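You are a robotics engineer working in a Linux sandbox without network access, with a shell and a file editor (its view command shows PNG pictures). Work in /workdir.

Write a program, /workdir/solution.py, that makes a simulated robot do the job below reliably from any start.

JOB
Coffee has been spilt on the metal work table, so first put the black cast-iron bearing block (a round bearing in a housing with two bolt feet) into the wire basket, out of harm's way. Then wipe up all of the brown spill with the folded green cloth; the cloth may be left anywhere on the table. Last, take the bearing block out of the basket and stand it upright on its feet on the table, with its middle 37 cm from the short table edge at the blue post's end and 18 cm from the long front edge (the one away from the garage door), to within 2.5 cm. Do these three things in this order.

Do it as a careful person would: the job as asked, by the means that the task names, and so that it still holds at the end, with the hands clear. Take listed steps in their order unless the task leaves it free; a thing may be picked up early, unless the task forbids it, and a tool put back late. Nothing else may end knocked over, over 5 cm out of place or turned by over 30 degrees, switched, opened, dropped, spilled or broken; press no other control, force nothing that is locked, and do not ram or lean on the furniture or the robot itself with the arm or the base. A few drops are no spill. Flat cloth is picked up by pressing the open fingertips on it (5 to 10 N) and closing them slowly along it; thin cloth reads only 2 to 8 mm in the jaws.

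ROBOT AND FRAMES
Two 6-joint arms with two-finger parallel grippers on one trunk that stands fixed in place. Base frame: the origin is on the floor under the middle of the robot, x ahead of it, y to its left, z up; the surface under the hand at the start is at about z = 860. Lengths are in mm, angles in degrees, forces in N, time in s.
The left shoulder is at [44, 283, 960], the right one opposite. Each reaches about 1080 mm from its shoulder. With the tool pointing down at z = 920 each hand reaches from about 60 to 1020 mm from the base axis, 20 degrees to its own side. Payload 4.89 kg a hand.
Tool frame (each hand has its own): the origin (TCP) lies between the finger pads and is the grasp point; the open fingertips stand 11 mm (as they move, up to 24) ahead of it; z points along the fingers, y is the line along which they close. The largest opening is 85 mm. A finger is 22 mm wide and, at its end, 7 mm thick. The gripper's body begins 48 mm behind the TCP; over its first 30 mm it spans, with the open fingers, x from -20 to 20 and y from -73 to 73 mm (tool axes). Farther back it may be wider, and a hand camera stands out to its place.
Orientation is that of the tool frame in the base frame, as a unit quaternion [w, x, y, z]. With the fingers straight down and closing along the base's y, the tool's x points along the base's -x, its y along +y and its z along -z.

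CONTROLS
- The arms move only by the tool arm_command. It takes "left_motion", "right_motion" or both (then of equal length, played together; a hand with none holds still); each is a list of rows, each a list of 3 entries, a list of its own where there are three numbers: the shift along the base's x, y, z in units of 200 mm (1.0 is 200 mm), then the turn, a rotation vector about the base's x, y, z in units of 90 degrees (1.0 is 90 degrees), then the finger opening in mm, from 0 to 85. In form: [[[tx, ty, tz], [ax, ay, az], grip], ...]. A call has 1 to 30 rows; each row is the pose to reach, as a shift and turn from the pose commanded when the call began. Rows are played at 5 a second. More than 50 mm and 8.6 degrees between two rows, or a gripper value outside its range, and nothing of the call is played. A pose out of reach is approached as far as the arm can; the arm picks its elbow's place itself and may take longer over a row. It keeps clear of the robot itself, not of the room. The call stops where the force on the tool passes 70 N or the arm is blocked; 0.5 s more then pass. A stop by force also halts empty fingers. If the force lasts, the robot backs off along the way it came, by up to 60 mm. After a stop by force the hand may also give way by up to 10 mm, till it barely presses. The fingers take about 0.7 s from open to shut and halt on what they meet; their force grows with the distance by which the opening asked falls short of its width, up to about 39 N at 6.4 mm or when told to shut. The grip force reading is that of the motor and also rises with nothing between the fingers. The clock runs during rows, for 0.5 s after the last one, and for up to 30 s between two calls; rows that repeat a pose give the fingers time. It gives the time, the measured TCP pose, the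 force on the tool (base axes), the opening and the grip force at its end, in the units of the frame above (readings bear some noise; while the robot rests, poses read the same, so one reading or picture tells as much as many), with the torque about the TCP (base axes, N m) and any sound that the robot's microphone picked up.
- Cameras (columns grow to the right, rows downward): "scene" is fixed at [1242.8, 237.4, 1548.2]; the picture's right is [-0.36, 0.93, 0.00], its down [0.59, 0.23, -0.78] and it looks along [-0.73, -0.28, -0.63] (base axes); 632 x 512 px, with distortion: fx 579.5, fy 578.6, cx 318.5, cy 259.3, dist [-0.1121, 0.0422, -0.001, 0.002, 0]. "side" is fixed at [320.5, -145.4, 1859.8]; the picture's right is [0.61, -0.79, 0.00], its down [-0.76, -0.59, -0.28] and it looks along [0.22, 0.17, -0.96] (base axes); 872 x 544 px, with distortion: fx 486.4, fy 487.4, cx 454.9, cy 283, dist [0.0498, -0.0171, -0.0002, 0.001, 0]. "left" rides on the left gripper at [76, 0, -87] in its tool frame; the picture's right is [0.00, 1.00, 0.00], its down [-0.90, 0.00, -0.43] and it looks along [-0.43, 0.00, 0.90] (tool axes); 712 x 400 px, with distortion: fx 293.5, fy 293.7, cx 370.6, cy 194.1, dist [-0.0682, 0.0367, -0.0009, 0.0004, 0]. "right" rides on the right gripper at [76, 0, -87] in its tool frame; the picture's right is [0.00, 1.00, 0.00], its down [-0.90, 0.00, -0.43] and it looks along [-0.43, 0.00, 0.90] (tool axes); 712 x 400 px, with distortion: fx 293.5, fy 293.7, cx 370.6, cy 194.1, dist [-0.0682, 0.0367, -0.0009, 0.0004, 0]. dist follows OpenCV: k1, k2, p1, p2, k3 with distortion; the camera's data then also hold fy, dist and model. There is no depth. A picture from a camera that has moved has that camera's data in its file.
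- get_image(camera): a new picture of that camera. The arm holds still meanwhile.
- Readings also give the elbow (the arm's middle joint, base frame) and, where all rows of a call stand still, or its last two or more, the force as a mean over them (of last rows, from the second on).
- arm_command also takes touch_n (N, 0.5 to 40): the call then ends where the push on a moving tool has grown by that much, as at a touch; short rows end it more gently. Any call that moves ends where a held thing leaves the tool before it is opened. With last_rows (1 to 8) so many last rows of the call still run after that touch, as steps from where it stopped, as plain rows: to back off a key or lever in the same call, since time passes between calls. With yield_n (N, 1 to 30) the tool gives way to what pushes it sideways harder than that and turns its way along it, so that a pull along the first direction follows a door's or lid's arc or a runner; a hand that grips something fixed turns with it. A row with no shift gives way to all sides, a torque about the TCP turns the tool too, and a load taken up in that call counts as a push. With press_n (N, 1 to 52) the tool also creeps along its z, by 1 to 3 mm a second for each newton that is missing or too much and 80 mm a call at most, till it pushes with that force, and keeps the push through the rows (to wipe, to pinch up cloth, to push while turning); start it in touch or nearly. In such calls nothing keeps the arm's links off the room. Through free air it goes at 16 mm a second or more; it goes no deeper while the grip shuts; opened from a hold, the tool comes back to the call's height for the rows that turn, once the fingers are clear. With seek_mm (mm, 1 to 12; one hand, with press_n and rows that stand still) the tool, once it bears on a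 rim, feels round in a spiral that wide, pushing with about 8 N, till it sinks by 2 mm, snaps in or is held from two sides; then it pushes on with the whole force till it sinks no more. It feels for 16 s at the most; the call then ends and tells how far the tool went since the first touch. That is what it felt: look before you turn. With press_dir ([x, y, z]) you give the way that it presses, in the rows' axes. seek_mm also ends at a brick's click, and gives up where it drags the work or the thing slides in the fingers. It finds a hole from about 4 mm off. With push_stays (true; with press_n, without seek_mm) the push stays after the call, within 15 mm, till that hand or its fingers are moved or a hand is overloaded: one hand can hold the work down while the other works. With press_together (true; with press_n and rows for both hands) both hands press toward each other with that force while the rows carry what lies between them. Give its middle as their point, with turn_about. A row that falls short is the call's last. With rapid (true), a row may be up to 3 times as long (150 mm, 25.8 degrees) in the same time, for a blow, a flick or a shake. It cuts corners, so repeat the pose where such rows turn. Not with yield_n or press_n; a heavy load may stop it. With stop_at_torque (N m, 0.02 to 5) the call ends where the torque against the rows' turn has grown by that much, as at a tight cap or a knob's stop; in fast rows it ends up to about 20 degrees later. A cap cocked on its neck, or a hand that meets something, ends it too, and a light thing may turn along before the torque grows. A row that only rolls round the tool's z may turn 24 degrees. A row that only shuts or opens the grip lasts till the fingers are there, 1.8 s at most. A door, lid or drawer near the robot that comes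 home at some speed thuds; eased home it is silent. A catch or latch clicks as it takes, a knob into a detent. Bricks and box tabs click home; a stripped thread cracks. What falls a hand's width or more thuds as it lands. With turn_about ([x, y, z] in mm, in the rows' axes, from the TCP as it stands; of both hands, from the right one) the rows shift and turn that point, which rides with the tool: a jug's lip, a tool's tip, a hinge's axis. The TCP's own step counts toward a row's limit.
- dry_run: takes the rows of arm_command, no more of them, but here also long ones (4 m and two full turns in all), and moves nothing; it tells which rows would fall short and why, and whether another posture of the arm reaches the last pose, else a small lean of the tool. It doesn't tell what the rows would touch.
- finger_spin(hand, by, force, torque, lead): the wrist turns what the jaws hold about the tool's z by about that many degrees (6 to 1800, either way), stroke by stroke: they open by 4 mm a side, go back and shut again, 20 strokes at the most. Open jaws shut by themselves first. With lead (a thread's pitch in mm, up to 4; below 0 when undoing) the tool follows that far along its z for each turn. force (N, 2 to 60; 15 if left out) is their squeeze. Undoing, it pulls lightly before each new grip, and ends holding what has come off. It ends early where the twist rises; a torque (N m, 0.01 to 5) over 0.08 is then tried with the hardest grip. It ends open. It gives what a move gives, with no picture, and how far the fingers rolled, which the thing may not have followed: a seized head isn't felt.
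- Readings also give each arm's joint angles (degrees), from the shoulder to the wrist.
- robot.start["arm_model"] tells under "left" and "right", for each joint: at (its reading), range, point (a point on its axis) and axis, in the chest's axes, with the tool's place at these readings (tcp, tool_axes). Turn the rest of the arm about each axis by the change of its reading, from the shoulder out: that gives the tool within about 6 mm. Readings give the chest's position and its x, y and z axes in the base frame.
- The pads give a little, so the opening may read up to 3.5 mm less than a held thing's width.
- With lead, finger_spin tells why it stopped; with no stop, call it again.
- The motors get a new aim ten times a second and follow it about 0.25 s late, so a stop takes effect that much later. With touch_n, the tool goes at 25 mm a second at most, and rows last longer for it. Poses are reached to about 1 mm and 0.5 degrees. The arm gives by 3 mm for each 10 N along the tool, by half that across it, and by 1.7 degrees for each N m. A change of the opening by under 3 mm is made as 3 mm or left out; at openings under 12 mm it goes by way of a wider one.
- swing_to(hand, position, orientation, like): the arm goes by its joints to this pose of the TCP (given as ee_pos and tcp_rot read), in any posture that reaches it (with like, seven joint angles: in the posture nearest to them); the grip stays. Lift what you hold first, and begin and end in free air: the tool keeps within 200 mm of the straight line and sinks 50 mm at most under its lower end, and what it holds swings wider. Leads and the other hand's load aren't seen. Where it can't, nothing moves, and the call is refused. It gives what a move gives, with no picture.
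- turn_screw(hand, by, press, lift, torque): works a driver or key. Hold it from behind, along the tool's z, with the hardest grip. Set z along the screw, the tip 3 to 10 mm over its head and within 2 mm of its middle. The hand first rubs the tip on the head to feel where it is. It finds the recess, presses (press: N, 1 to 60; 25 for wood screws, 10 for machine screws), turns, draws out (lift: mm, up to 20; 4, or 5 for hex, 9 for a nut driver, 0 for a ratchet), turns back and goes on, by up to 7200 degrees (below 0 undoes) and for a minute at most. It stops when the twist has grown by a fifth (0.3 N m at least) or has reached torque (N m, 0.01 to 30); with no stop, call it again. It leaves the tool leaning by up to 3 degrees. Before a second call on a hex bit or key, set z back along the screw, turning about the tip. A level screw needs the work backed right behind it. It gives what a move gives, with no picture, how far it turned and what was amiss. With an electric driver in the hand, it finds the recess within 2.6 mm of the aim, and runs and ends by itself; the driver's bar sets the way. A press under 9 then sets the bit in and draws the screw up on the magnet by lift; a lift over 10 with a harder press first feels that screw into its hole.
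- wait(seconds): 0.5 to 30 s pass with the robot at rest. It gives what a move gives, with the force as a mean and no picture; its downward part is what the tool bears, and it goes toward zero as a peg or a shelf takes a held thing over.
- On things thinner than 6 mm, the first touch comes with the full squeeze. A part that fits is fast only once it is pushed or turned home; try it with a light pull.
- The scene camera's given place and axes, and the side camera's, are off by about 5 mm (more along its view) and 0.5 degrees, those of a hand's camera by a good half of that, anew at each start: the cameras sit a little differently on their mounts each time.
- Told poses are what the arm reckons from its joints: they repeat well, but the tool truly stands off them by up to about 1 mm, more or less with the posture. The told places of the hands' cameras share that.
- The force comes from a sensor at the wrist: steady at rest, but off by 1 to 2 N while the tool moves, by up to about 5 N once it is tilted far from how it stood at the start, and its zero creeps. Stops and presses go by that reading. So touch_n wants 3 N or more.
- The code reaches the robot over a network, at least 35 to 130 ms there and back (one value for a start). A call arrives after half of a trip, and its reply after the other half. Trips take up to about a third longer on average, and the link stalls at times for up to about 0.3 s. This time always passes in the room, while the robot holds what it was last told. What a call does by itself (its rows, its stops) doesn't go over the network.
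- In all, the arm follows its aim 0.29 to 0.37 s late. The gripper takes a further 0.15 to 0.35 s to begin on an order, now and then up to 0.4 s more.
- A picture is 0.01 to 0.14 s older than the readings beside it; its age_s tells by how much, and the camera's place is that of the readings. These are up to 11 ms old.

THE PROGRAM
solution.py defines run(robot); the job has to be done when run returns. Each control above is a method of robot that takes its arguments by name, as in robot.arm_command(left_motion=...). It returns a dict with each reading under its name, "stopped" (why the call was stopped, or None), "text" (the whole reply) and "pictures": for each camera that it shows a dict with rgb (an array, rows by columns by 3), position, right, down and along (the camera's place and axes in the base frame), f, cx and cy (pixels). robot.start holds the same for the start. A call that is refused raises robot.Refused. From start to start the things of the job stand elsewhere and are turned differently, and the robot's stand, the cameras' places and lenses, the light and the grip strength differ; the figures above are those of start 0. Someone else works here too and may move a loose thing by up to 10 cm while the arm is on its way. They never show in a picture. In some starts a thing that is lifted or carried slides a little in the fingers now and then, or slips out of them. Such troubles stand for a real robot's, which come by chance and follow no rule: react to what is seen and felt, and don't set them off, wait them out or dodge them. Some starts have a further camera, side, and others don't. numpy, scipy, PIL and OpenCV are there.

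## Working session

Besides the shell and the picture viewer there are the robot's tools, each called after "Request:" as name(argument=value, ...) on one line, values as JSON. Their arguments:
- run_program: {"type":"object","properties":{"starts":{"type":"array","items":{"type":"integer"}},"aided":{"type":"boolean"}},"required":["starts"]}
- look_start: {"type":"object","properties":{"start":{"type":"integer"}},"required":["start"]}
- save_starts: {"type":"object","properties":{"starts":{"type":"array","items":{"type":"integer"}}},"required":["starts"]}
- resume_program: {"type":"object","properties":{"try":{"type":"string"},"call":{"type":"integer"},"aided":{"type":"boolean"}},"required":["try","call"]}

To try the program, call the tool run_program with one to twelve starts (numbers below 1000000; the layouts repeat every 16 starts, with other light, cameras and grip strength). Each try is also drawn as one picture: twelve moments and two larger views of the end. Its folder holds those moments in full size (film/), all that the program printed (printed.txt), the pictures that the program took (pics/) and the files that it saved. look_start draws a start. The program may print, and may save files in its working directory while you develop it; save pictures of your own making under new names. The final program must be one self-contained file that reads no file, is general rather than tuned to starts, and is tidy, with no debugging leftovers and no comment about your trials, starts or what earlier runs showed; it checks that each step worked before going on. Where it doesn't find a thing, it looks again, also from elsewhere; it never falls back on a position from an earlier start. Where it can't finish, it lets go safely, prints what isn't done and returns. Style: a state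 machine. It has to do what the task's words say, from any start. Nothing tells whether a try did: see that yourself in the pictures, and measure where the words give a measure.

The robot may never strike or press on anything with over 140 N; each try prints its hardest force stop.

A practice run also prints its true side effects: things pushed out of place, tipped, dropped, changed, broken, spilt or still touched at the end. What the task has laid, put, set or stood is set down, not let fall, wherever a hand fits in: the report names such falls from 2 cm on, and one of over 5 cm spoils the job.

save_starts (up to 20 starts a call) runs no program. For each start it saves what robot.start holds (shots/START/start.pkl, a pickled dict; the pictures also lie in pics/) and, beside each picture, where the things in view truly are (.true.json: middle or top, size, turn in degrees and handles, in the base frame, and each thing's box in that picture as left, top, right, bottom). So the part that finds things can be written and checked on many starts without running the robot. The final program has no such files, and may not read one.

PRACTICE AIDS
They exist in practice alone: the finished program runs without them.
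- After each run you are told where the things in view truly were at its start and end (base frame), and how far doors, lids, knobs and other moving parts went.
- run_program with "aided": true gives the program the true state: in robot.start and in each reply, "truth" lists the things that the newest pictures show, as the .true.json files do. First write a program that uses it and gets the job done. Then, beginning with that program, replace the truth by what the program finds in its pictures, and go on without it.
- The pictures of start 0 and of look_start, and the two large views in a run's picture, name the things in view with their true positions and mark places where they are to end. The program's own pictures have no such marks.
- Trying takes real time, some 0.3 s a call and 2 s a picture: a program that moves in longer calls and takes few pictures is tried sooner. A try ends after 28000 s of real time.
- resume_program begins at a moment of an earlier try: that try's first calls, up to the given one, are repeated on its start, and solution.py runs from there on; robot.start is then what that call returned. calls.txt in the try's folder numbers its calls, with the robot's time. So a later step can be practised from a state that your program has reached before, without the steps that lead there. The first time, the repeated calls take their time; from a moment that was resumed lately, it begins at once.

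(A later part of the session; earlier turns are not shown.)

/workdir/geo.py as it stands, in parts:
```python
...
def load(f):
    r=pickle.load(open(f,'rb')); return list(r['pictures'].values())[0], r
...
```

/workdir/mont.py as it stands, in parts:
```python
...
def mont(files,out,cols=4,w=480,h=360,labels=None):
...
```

```bash
cd /workdir && ls && cat src/a_base.py
```

```text
dev_collect.py
devlib.py
dump.py
geo.py
mont.py
pics
runs
shots
solution.py
src
start0
v
viewrun.py
x1.py
x2.py
x3.py
x4.py
"""Stow the bearing block in the basket, wipe up the coffee, then stand the block on its spot.

The job runs as a state machine (class Job). Things are found by fitting models of their shapes
to the camera pictures, and the block's way is planned around the basket's walls and bail.
Lengths are in mm, angles in degrees, poses are 4 x 4 matrices in the base frame.
"""
import cv2
import numpy as np
from scipy import ndimage
from scipy.sparse import coo_matrix
from scipy.sparse.csgraph import dijkstra
from scipy.spatial.transform import Rotation

HANDS = ("right", "left")
UP = np.array([0.0, 0.0, 1.0])
TABLE_Z = 860.0


# ---------------------------------------------------------------- poses

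def turn(vector):
    """Rotation matrix (or matrices) of a rotation vector in degrees."""
    return Rotation.from_rotvec(np.array(vector, float), degrees=True).as_matrix()


def turn_between(a, b):
    """Rotation vector, in the base's axes, that takes pose a's orientation to pose b's."""
    change = b[..., :3, :3] @ np.swapaxes(a[..., :3, :3], -1, -2)
    return Rotation.from_matrix(change).as_rotvec(degrees=True)


def pose(position=(0, 0, 0), rotation=np.eye(3)):
    position, rotation = np.asarray(position, float), np.asarray(rotation, float)
    out = np.zeros(np.broadcast_shapes(position.shape[:-1], rotation.shape[:-2]) + (4, 4))
    out[..., :3, :3], out[..., :3, 3], out[..., 3, 3] = rotation, position, 1.0
    return out


def apply(frame, points):
    return np.asarray(points, float) @ np.swapaxes(frame[..., :3, :3], -1, -2) + frame[..., None, :3, 3]


def to_local(frame, points):
    return (np.asarray(points, float) - frame[:3, 3]) @ frame[:3, :3]


def shifted(frame, offset):
    return pose(frame[..., :3, 3] + offset, frame[..., :3, :3])


def backed(tool, distance):
    """The tool drawn back along its fingers."""
    return shifted(tool, -distance * tool[..., :3, 2])


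def distance(a, b):
    return float(np.linalg.norm(a[:3, 3] - b[:3, 3]))


def angle(a, b):
    return float(np.linalg.norm(turn_between(a, b)))


def heading(vector):
    return float(np.degrees(np.arctan2(vector[1], vector[0])))


def between(a, b, step, turn_step):
    """Poses on the straight way from a (left out) to b."""
    count = int(max(1, np.ceil(distance(a, b) / step), np.ceil(angle(a, b) / turn_step)))
    share = np.arange(1, count + 1)[:, None] / count
    return pose(a[:3, 3] + share * (b[:3, 3] - a[:3, 3]), turn(share * turn_between(a, b)) @ a[:3, :3])


def along_way(poses, step=8.0, turn_step=4.0):
    """Closely spaced poses through the given ones."""
    legs = [between(a, b, step, turn_step) for a, b in zip(poses[:-1], poses[1:])]
    return np.concatenate([np.array(poses[:1])] + legs)


def tool_turn(yaw, lean):
    """Fingers down, then leant so that they point toward the heading yaw, the camera trailing."""
    return turn(yaw * UP) @ turn([0, -lean, 0]) @ np.diag([-1.0, 1.0, -1.0])


# ---------------------------------------------------------------- the robot's body

def tip_reach(opening):
    """How far the fingertips stand ahead of the TCP."""
    return float(np.sqrt(57.5 ** 2 - (opening / 2 - 5.5) ** 2) - 33.0)


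def finger_balls(opening):
    """The two finger pads as balls (x, y, z, radius) in the tool frame."""
    tip = tip_reach(opening)
    return np.array([(x, side * (opening / 2 + 4), tip - back, 5.0)
                     for side in (-1, 1) for x in (-6, 6) for back in (5, 15, 26)])


def palm_balls(opening):
    """The rest of the hand as balls; the camera's own comes last."""
    tip, half, balls = tip_reach(opening), opening / 2, []
    for side in (-1, 1):
        knuckle, crank = np.array([half + 22, tip - 50]), np.array([55 + 0.08 * opening, -64 - 0.2 * opening])
        balls += [(0, side * (half + 11), tip - 36, 11), (0, side * 22, -70, 20), (0, side * 30, -92, 20)]
        balls += [(0, side * y, z, 13) for y, z in np.linspace(knuckle, crank, 3)]
        balls += [(x, side * y, z, 10) for x in (-9, 9)
                  for y, z in np.linspace([half + 7, tip - 47], [half / 2 + 10, -54], 2)]
        balls += [(-41, side * 6, z, 15) for z in (-96, -110)]
    balls += [(0, 0, z, 39) for z in (-128, -155, -185, -215)] + [(0, 0, -255, 48)]
    return np.array(balls + [(52, 0, -116, 9), (66, 0, -111, 9), (86, 0, -100, 19)], float)


class Arm:
    """Closed-form kinematics of one arm with its elbow up, from the robot's own arm model."""

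    def __init__(self, start, hand):
        model = start["arm_model"][hand]
        points, across = np.array(model["point"]), np.array(model["axis"][1])
        tcp, fingers = np.array(model["tcp"]), np.array(model["tool_axes"][2])

        def in_plane(a, b):
            return np.linalg.norm(np.cross(b - a, across))

        self.base = points[0] + start["chest position"]
        self.upper, self.fore = in_plane(points[1], points[3]), in_plane(points[3], points[4])
        self.offset = float((points[0] - points[5]) @ across)
        self.tool = float((tcp - points[5]) @ fingers)
        self.link = float(np.linalg.norm(tcp - self.tool * fingers - points[5]))
        self.roll_limit = min(abs(limit) for limit in model["range"][6])

    def solve(self, tools):
        """For tool poses: the reach to spare (below 0 if a joint is at its end), the wrist's roll, arm balls."""
        fingers = tools[..., :3, 2]
        wrist = tools[..., :3, 3] - self.tool * fingers
        ray = wrist - self.base
        radius = np.maximum(np.hypot(ray[..., 0], ray[..., 1]), 200.0)
        swing = np.arctan2(ray[..., 1], ray[..., 0]) + np.arcsin(self.offset / radius)
        ahead = np.stack([np.cos(swing), np.sin(swing), 0 * swing], -1)
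        across = np.cross(UP, ahead)
        link = np.cross(across, fingers)
        bend = np.linalg.norm(link, axis=-1)
        link = link / np.maximum(bend, 1e-6)[..., None]
        joint = wrist + self.link * link
        out, high = np.sum((joint - self.base) * ahead, -1), joint[..., 2] - self.base[2]
        span = np.hypot(out, high)
        roll = np.degrees(np.arctan2(np.sum(tools[..., :3, 1] * link, -1), np.sum(tools[..., :3, 0] * link, -1)))
        spare = np.minimum.reduce([self.upper + self.fore - span, span - 230, out - 120,
                                   4 * (self.roll_limit - np.abs(roll)), 200 * (bend - 0.4)])
        cosine = (span ** 2 + self.upper ** 2 - self.fore ** 2) / (2 * span * self.upper)
        lift = (np.arctan2(high, out) + np.arccos(np.clip(cosine, -1, 1)))[..., None]
        elbow = self.base + self.upper * (np.cos(lift) * ahead + np.sin(lift) * UP)
        end = joint + self.offset * across
        centres = [joint, (joint + end) / 2] + [end + share * (elbow - end) for share in np.linspace(0, 1, 6)]
        return spare, roll, np.stack(centres, -2)


ARM_RADIUS = 50.0
CAMERA_AT = np.array([76.0, 0.0, -87.0])
CAMERA_TILT = 25.5


def camera_pose(place, yaw, pitch):
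    """The tool pose that puts its camera at a place, looking pitch degrees ahead of straight down."""
    rotation = tool_turn(yaw, pitch - CAMERA_TILT)
    return pose(np.asarray(place, float) - rotation @ CAMERA_AT, rotation)


def aimed_pose(target, far, yaw, pitch):
    """The tool pose whose camera looks at a target from that far."""
    sight = turn(yaw * UP) @ turn([0, -pitch, 0]) @ -UP
    return camera_pose(target - far * sight, yaw, pitch)
```

```bash
cd /workdir && cat dev_collect.py 2>/dev/null || cat src/dev_collect.py; cat geo.py mont.py dump.py; ls runs; ls runs/009_start18
```

```text
import pickle
def run(robot):
    last=[robot.start]
    def cur(h):
        q=last[0][h+'_tcp_rot']; return pose(last[0][h+'_ee_pos'],Rotation.from_quat(q[1:]+q[:1]).as_matrix())
    arms={h:Arm(robot.start,h) for h in HANDS}
    def go(h,T):
        for _ in range(3):
            a=cur(h); W=between(a,T,45,8)
            rows=[[list((w[:3,3]-a[:3,3])/200),list(turn_between(a,w)/90),85] for w in W[:30]]
            last[0]=robot.arm_command(**{h+'_motion':rows})
            if len(W)<=30: break
        sp,roll,balls=arms[h].solve(cur(h))
        log.append((h,distance(cur(h),T),float(sp),float(roll),last[0][h+'_joint angles'],balls[-1],last[0][h+'_elbow']))
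    shots={}; log=[]
    def snap(c,tag):
        r=robot.get_image(camera=c); shots[tag]=dict(pic=r['pictures'][c],truth=r['truth'],cam=c,state={k:v for k,v in last[0].items() if k not in('pictures','truth')})
    for h in HANDS:
        a=cur(h); go(h,shifted(a,[0,0,max(1,1200-a[2,3])]))
    go('right',camera_pose([530,-380,1400],0,14)); snap('right','R1')
    go('left',camera_pose([560,260,1330],0,8)); snap('left','L1')
    go('right',camera_pose([560,-170,1380],0,14)); snap('right','R2')
    go('right',camera_pose([400,-450,1330],0,25))
    go('left',camera_pose([600,90,1280],0,14)); snap('left','L2')
    B=np.array([t['centre'] for t in robot.start['truth'] if t['name']=='black pillow block bearing'][0])
    go('left',aimed_pose(B,300,0,35)); snap('left','B1')
    go('left',aimed_pose(B,280,-70,45)); snap('left','B2')
    T=pose(B,tool_turn(-90,40)); go('left',backed(T,110)); snap('left','B3'); snap('scene','S')
    pickle.dump(dict(shots=shots,log=log,start=robot.start),open('data.pkl','wb'))
import numpy as np, cv2, pickle, glob
def load(f):
    r=pickle.load(open(f,'rb')); return list(r['pictures'].values())[0], r
def project(pic,P):
    P=np.asarray(P,float); d=P-pic['position']
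    z=d@pic['along']; z=np.where(z>1,z,np.nan); x=d@pic['right']/z; y=d@pic['down']/z
    k1,k2,p1,p2,k3=pic.get('dist',np.zeros(5)); r2=x*x+y*y; k=1+r2*(k1+r2*(k2+r2*k3))
    xd=x*k+2*p1*x*y+p2*(r2+2*x*x); yd=y*k+p1*(r2+2*y*y)+2*p2*x*y
    return np.stack([xd*pic['f']+pic['cx'],yd*pic.get('fy',pic['f'])+pic['cy']],-1)
def plane(pic,o,u,v,ur,vr,res=0.25,grid=10,gam=0.6):
    U,V=np.meshgrid(np.arange(ur[0],ur[1],res),np.arange(vr[1],vr[0],-res))
    P=np.array(o,float)+U[...,None]*np.array(u,float)+V[...,None]*np.array(v,float)
    q=np.nan_to_num(project(pic,P),nan=-9).astype(np.float32)
    im=cv2.remap(pic['rgb'],q[...,0],q[...,1],cv2.INTER_CUBIC)[...,::-1]
    im=(255*(im/255.)**gam).astype(np.uint8).copy()
    if grid:
        for a in range(int(np.ceil(ur[0]/grid))*grid,int(ur[1]),grid):
            for b in range(int(np.ceil(vr[0]/grid))*grid,int(vr[1]),grid):
                c=(int((a-ur[0])/res),int((vr[1]-b)/res))
                cv2.circle(im,c,2 if (a%(5*grid)==0 and b%(5*grid)==0) else 1,(0,0,255) if a==0 or b==0 else (0,255,0),-1)
    return im
import cv2,sys,numpy as np
def mont(files,out,cols=4,w=480,h=360,labels=None):
    ims=[]
    for k,f in enumerate(files):
        im=cv2.imread(f) if isinstance(f,str) else f
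        c=np.zeros((h,w,3),np.uint8)
        if im is not None:
            s=min(w/im.shape[1],h/im.shape[0]); im=cv2.resize(im,None,fx=s,fy=s,interpolation=cv2.INTER_AREA if s<1 else cv2.INTER_CUBIC)
            im=im[:h,:w]
            c[:im.shape[0],:im.shape[1]]=im
        cv2.putText(c,str(labels[k]) if labels else (f[-28:] if isinstance(f,str) else str(k)),(4,14),0,0.45,(0,255,255),1)
        ims.append(c)
    while len(ims)%cols: ims.append(np.zeros((h,w,3),np.uint8))
    cv2.imwrite(out,np.vstack([np.hstack(ims[i:i+cols]) for i in range(0,len(ims),cols)]))
if __name__=='__main__':
    mont(sys.argv[5:],sys.argv[1],int(sys.argv[2]),int(sys.argv[3]),int(sys.argv[4]))
import pickle,json,glob,os,sys
import numpy as np
for i in map(int,sys.argv[1:]):
    s=pickle.load(open(f'shots/{i}/start.pkl','rb'))
    print('==',i,list(s['pictures']), s['left_ee_pos'],s['left_tcp_rot'],s['right_ee_pos'],s['right_tcp_rot'],s['chest position'])
    print('   scene',s['pictures']['scene']['position'],s['pictures']['scene']['along'],s['pictures']['scene']['rgb'].shape,s['pictures']['scene']['f'],'hand',s['pictures']['left']['rgb'].shape,s['pictures']['left']['f'],s['pictures']['left']['position']-np.array(s['left_ee_pos']),s['pictures']['left']['along'])
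    th={}
    for f in glob.glob(f'shots/{i}/pics/*.true.json'):
        for t in json.load(open(f))['things']:
            th[t['name']+('_top' if 'top' in t else '')]=t
    for k in sorted(th):
        t=th[k]; print('     ',k,t.get('centre',t.get('top')),t.get('size',t),t.get('yaw'),t.get('handles',''))
002_start0
003_start0
004_start0
005_start15
005_start5
006_start5
007_start0
007_start5
008_start14
009_start18
009_start19
009_start20
009_start22
009_start23
009_start27
009_start31
009_start41
calls.txt
data.pkl
film
film.png
pics
printed.txt
solution.py
```

```bash
cd /workdir && cat > t1.py <<'E'
import pickle,numpy as np,cv2
from mont import mont
for s in (18,19,20,22,23,27,31,41):
    d=pickle.load(open(f'runs/009_start{s}/data.pkl','rb'))
    for l in d['log']:
        print(s,l[0],'%.1f %.0f roll %.1f'%l[1:4],l[4],np.round(l[5]),l[6]) if s in(18,27) else None
    p=d['shots']['L1']['pic']; print(s,p['rgb'].shape,p['f'],p['dist'],np.round(p['along'],3), list(d['start']['pictures']))
for s in (18,):
    d=pickle.load(open(f'runs/009_start{s}/data.pkl','rb'))
    mont([v['pic']['rgb'][...,::-1].copy() for v in d['shots'].values()],'v/a.png',3,660,400,list(d['shots']))
E
python3 t1.py
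```

```text
18 right 0.4 120 roll -20.3 [20.5, -2.2, 0.0, 83.9, 81.8, 90.1, 20.4] [  45. -426. 1385.] [41.9, -419.0, 1385.1]
18 left 0.3 120 roll 5.5 [5.5, -3.7, 0.0, 85.3, 81.6, 90.0, 5.5] [  33.  423. 1384.] [32.1, 416.1, 1383.9]
18 right 1.4 62 roll 9.6 [-9.7, 16.1, 0.0, 45.1, 49.9, 91.7, -9.6] [ 176. -440. 1368.] [178.0, -433.0, 1367.9]
18 left 1.1 71 roll 2.3 [2.4, 22.2, 0.0, 48.2, 52.8, 89.3, 2.2] [ 220.  413. 1354.] [220.0, 406.0, 1354.0]
18 right 1.2 25 roll -10.5 [10.8, 29.7, 0.0, 28.5, 46.9, 88.0, 10.4] [ 267. -381. 1329.] [266.1, -374.1, 1329.0]
18 right 0.4 120 roll 22.6 [-22.8, -10.8, 0.0, 84.8, 73.4, 90.2, -22.7] [ -13. -389. 1378.] [-11.0, -382.9, 1378.0]
18 left 1.2 40 roll 16.3 [16.6, 35.1, 0.0, 35.8, 59.8, 87.0, 16.2] [ 294.  350. 1308.] [292.0, 344.0, 1308.2]
18 left 1.6 33 roll 15.9 [16.2, 49.7, 0.0, 32.4, 91.1, 92.4, 15.9] [ 371.  330. 1236.] [368.9, 323.1, 1235.0]
18 left 1.1 47 roll -64.5 [4.0, 49.3, 0.0, 39.1, 96.7, 72.2, -64.5] [ 381.  397. 1237.] [381.1, 391.1, 1237.1]
18 left 0.9 28 roll -90.3 [-0.2, 60.7, 0.0, 30.0, 90.5, 50.0, -90.3] [ 431.  421. 1168.] [431.0, 415.1, 1168.0]
18 (400, 712, 3) 293.5 [-0.0682  0.0367 -0.0009  0.0004  0.    ] [ 0.137 -0.001 -0.99 ] ['scene', 'right', 'left', 'side']
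19 (400, 712, 3) 293.5 [-0.0682  0.0367 -0.0009  0.0004  0.    ] [ 0.138  0.002 -0.99 ] ['scene', 'right', 'left', 'side']
20 (400, 712, 3) 293.5 [-0.0682  0.0367 -0.0009  0.0004  0.    ] [ 0.138  0.001 -0.99 ] ['scene', 'right', 'left', 'side']
22 (400, 712, 3) 293.5 [-0.0682  0.0367 -0.0009  0.0004  0.    ] [ 0.142 -0.001 -0.99 ] ['scene', 'right', 'left', 'side']
23 (400, 712, 3) 293.5 [-0.0682  0.0367 -0.0009  0.0004  0.    ] [ 0.143 -0.002 -0.99 ] ['scene', 'right', 'left', 'side']
27 right 0.3 120 roll -19.9 [20.1, -2.6, 0.0, 84.1, 81.6, 90.0, 20.0] [  42. -426. 1384.] [39.9, -420.0, 1385.2]
27 left 0.2 120 roll 7.8 [7.8, -1.2, 0.0, 81.2, 80.0, 90.0, 7.8] [  52.  421. 1385.] [50.1, 413.9, 1385.1]
27 right 0.8 63 roll 9.5 [-9.5, 16.2, 0.0, 45.1, 50.1, 91.8, -9.5] [ 177. -439. 1368.] [178.0, -433.1, 1367.8]
27 left 1.2 72 roll 2.2 [2.4, 21.9, 0.0, 48.6, 53.2, 89.4, 2.2] [ 218.  414. 1354.] [218.0, 406.0, 1354.0]
27 right 0.7 25 roll -10.3 [10.6, 29.7, 0.0, 28.4, 46.8, 87.9, 10.3] [ 267. -381. 1329.] [265.9, -374.0, 1328.9]
27 right 1.5 120 roll 22.3 [-22.5, -10.8, 0.0, 84.9, 73.6, 90.3, -22.3] [ -14. -389. 1377.] [-11.0, -383.0, 1377.0]
27 left 0.8 39 roll 15.9 [16.3, 35.3, 0.0, 35.4, 59.4, 86.6, 15.9] [ 296.  351. 1307.] [294.2, 344.1, 1307.1]
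27 left 0.7 51 roll 20.8 [20.9, 44.9, 0.0, 40.9, 94.7, 93.4, 20.7] [ 341.  313. 1261.] [338.1, 305.9, 1260.9]
27 left 1.2 81 roll -60.4 [8.0, 42.7, 0.0, 51.3, 103.5, 72.8, -60.5] [ 345.  380. 1273.] [343.9, 373.0, 1273.2]
27 left 0.8 69 roll -85.9 [3.2, 52.1, 0.0, 47.2, 102.1, 49.9, -86.0] [ 395.  401. 1221.] [393.9, 393.8, 1220.9]
27 (400, 712, 3) 293.5 [-0.0682  0.0367 -0.0009  0.0004  0.    ] [ 0.141 -0.001 -0.99 ] ['scene', 'right', 'left', 'side']
31 (400, 712, 3) 293.5 [-0.0682  0.0367 -0.0009  0.0004  0.    ] [ 0.144  0.002 -0.99 ] ['scene', 'right', 'left', 'side']
41 (400, 712, 3) 293.5 [-0.0682  0.0367 -0.0009  0.0004  0.    ] [ 0.14  -0.002 -0.99 ] ['scene', 'right', 'left', 'side']
```

View /workdir/v/a.png

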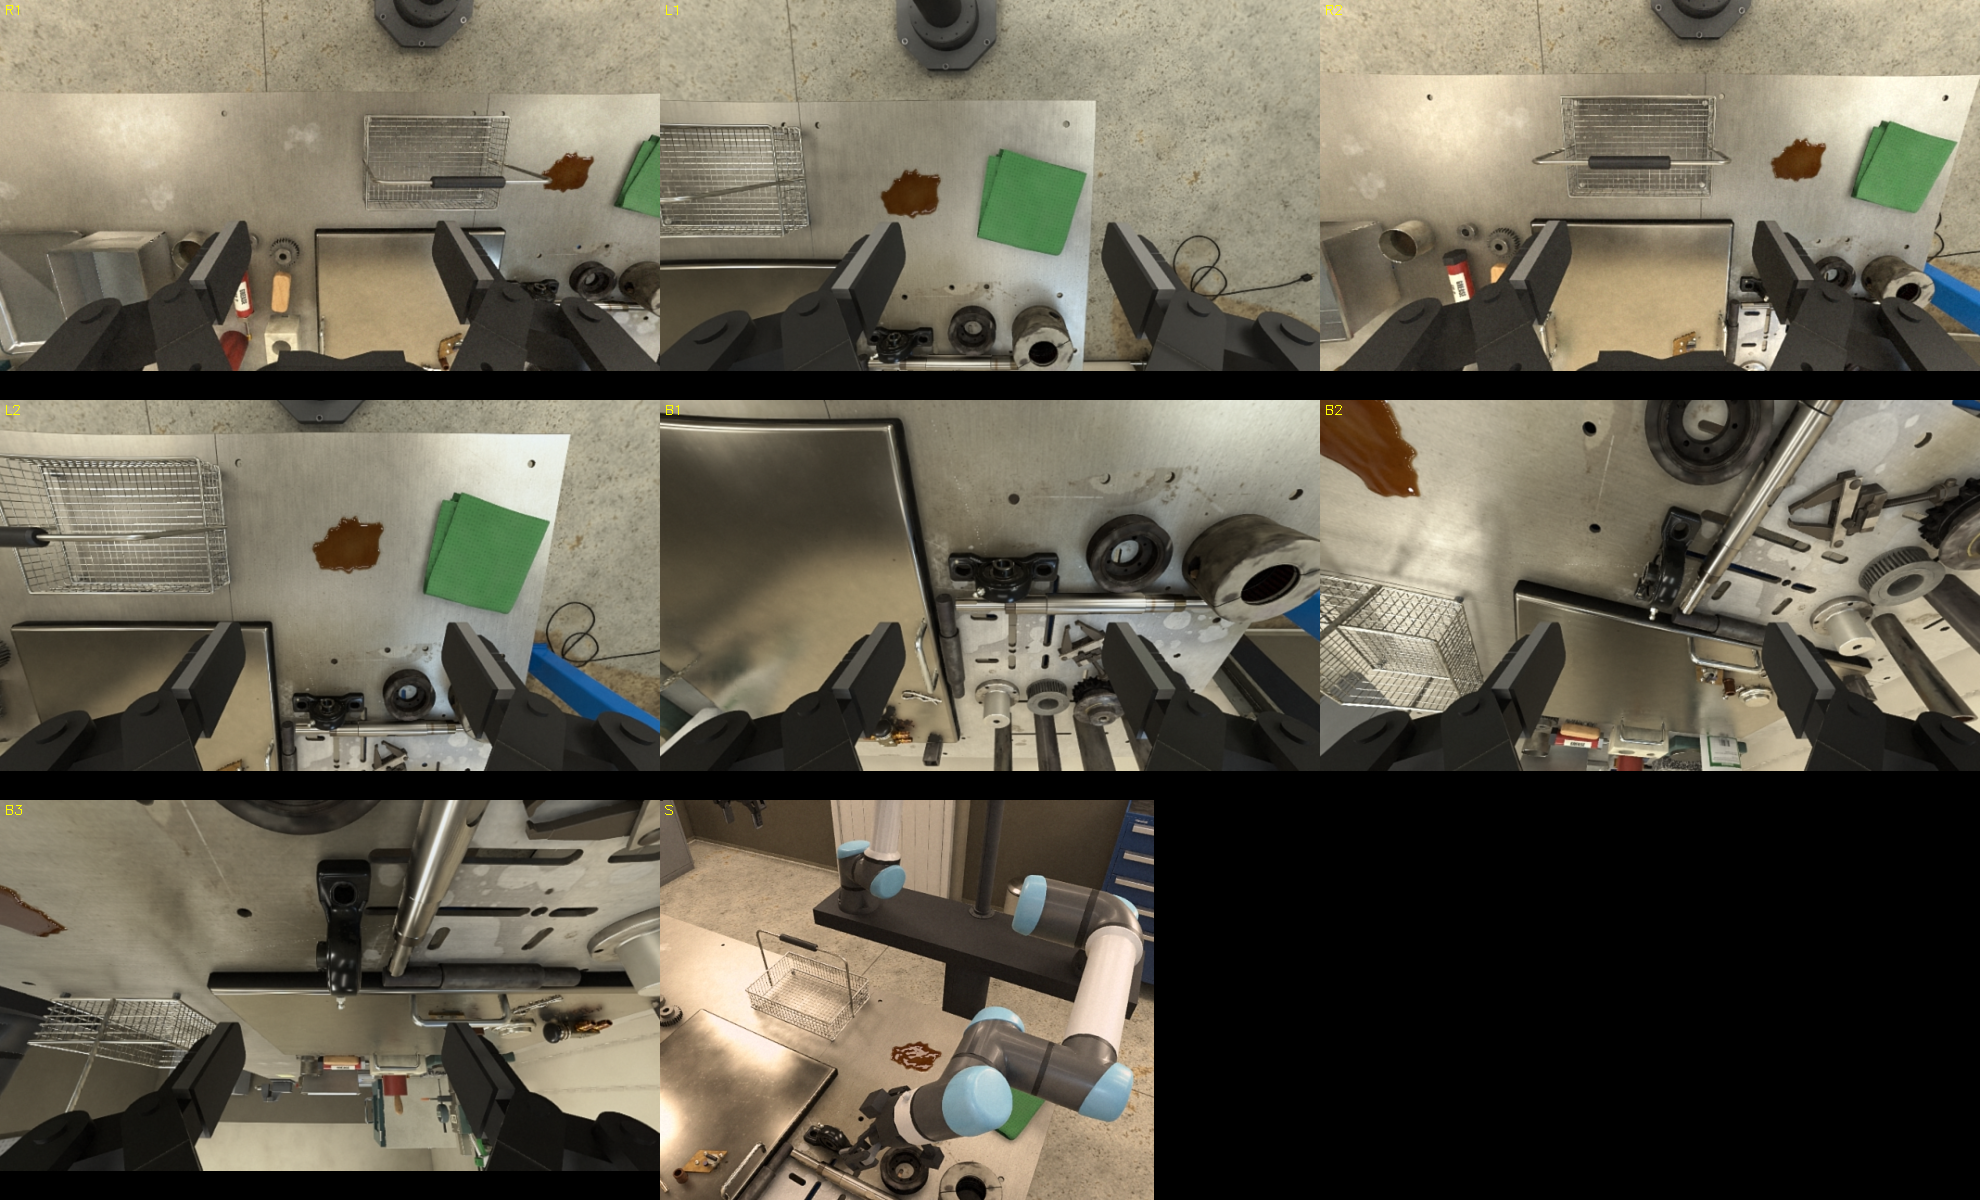

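```bash
cd /workdir
python3 - <<'E'
import pickle
for i in range(16):
    s=pickle.load(open(f'/workdir/shots/{i}/start.pkl','rb'))
    p=s['pictures']
    print(i,list(p),p['left']['rgb'].shape,p['left']['f'],p['scene']['rgb'].shape,round(p['scene']['f']),[round(x) for x in p['scene']['position']], p['side']['position'] if 'side' in p else '', s['left_ee_pos'], s['right_ee_pos'])
print({k:(v if k!='rgb' else 0) for k,v in p['left'].items()})
E
cat > t1.py <<'E'
import pickle,numpy as np,cv2
from mont import mont
ims=[];lab=[]
for s in (19,20,22,23,27,31,41,18):
    d=pickle.load(open(f'runs/009_start{s}/data.pkl','rb'))
    for t in ('R1','R2','L1'):
        ims.append(d['shots'][t]['pic']['rgb'][...,::-1].copy()); lab.append(f'{s}{t}')
mont(ims[:18],'v/a.png',3,600,337,lab)
E
python3 t1.py
```

```text
0 ['scene', 'right', 'left', 'side'] (400, 712, 3) 293.5 (512, 632, 3) 580 [1243, 237, 1548] [ 320.5 -145.4 1859.8] [510.0, 232.8, 1117.8] [541.6, -270.3, 1202.9]
1 ['scene', 'right', 'left', 'side'] (400, 712, 3) 293.5 (512, 632, 3) 618 [1157, -582, 1929] [ 653.6  -45.7 1877.5] [626.4, 333.2, 1111.3] [520.3, -206.7, 1155.7]
2 ['scene', 'right', 'left', 'side'] (400, 712, 3) 293.5 (512, 632, 3) 597 [1309, 387, 1476] [ 833.   106.9 1882.4] [591.1, 305.3, 1151.6] [524.6, -197.7, 1192.5]
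3 ['scene', 'right', 'left', 'side'] (400, 712, 3) 293.5 (512, 632, 3) 561 [1242, 202, 1619] [ 399.3   -6.4 1865.1] [491.9, 268.9, 1198.3] [538.2, -262.0, 1182.0]
4 ['scene', 'right', 'left', 'side'] (400, 712, 3) 293.5 (512, 632, 3) 548 [1054, -88, 1690] [ 424.3   72.9 1850.3] [579.4, 229.2, 1159.8] [575.9, -284.9, 1155.1]
5 ['scene', 'right', 'left', 'side'] (400, 712, 3) 293.5 (512, 632, 3) 524 [1127, -132, 1594] [  58.    13.4 2131.4] [512.5, 226.2, 1114.6] [546.0, -126.1, 1123.7]
6 ['scene', 'right', 'left', 'side'] (400, 712, 3) 293.5 (512, 632, 3) 542 [1241, 6, 1629] [ 699.5 -151.8 1866.8] [532.1, 176.2, 1175.7] [572.3, -257.1, 1160.5]
7 ['scene', 'right', 'left', 'side'] (400, 712, 3) 293.5 (512, 632, 3) 525 [1051, 324, 1727] [ 397.8  234.9 1872.8] [473.1, 300.8, 1177.4] [540.2, -150.0, 1163.6]
8 ['scene', 'right', 'left', 'side'] (400, 712, 3) 293.5 (512, 632, 3) 618 [1293, 425, 1894] [ 851.  -279.1 1823.2] [540.3, 147.2, 1134.8] [507.3, -238.0, 1104.3]
9 ['scene', 'right', 'left', 'side'] (400, 712, 3) 293.5 (512, 632, 3) 548 [1037, -266, 1713] [1001.7  288.3 2146.6] [554.6, 332.6, 1131.0] [537.8, -158.2, 1161.0]
10 ['scene', 'right', 'left', 'side'] (400, 712, 3) 293.5 (512, 632, 3) 559 [930, 489, 1617] [ 641.3 -141.6 1866.3] [506.0, 241.8, 1085.7] [616.7, -281.6, 1073.8]
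11 ['scene', 'right', 'left', 'side'] (400, 712, 3) 293.5 (512, 632, 3) 572 [1259, -159, 1558] [ 896.5 -150.6 2204.4] [494.3, 264.6, 1170.0] [575.6, -166.4, 1140.6]
12 ['scene', 'right', 'left', 'side'] (400, 712, 3) 293.5 (512, 632, 3) 618 [1449, -493, 1727] [ 866.7  -24.1 1830. ] [521.3, 206.2, 1140.2] [589.0, -250.9, 1091.8]
13 ['scene', 'right', 'left', 'side'] (400, 712, 3) 293.5 (512, 632, 3) 618 [1165, -692, 1859] [ 262.    91.8 1865.2] [556.1, 242.1, 1129.1] [510.3, -231.2, 1203.9]
14 ['scene', 'right', 'left', 'side'] (400, 712, 3) 293.5 (512, 632, 3) 561 [959, 437, 1662] [ 767.1  210.5 2203.7] [503.7, 246.1, 1090.4] [518.8, -212.4, 1157.2]
15 ['scene', 'right', 'left', 'side'] (400, 712, 3) 293.5 (512, 632, 3) 546 [1159, -381, 1473] [ 509.2  303.4 1851.6] [663.9, 393.3, 1072.1] [532.8, -172.5, 1112.5]
{'position': array([ 588.6,  392.9, 1159.9]), 'right': array([-8.0e-04,  1.0e+00,  1.4e-03]), 'down': array([9.025e-01, 1.000e-04, 4.305e-01]), 'along': array([ 0.4305,  0.0016, -0.9025]), 'f': 293.5, 'cx': 370.6, 'cy': 194.1, 'fy': 293.7, 'dist': array([-0.0682,  0.0367, -0.0009,  0.0004,  0.    ]), 'model': 'radial', 'age_s': 0.04, 'rgb': 0}
```

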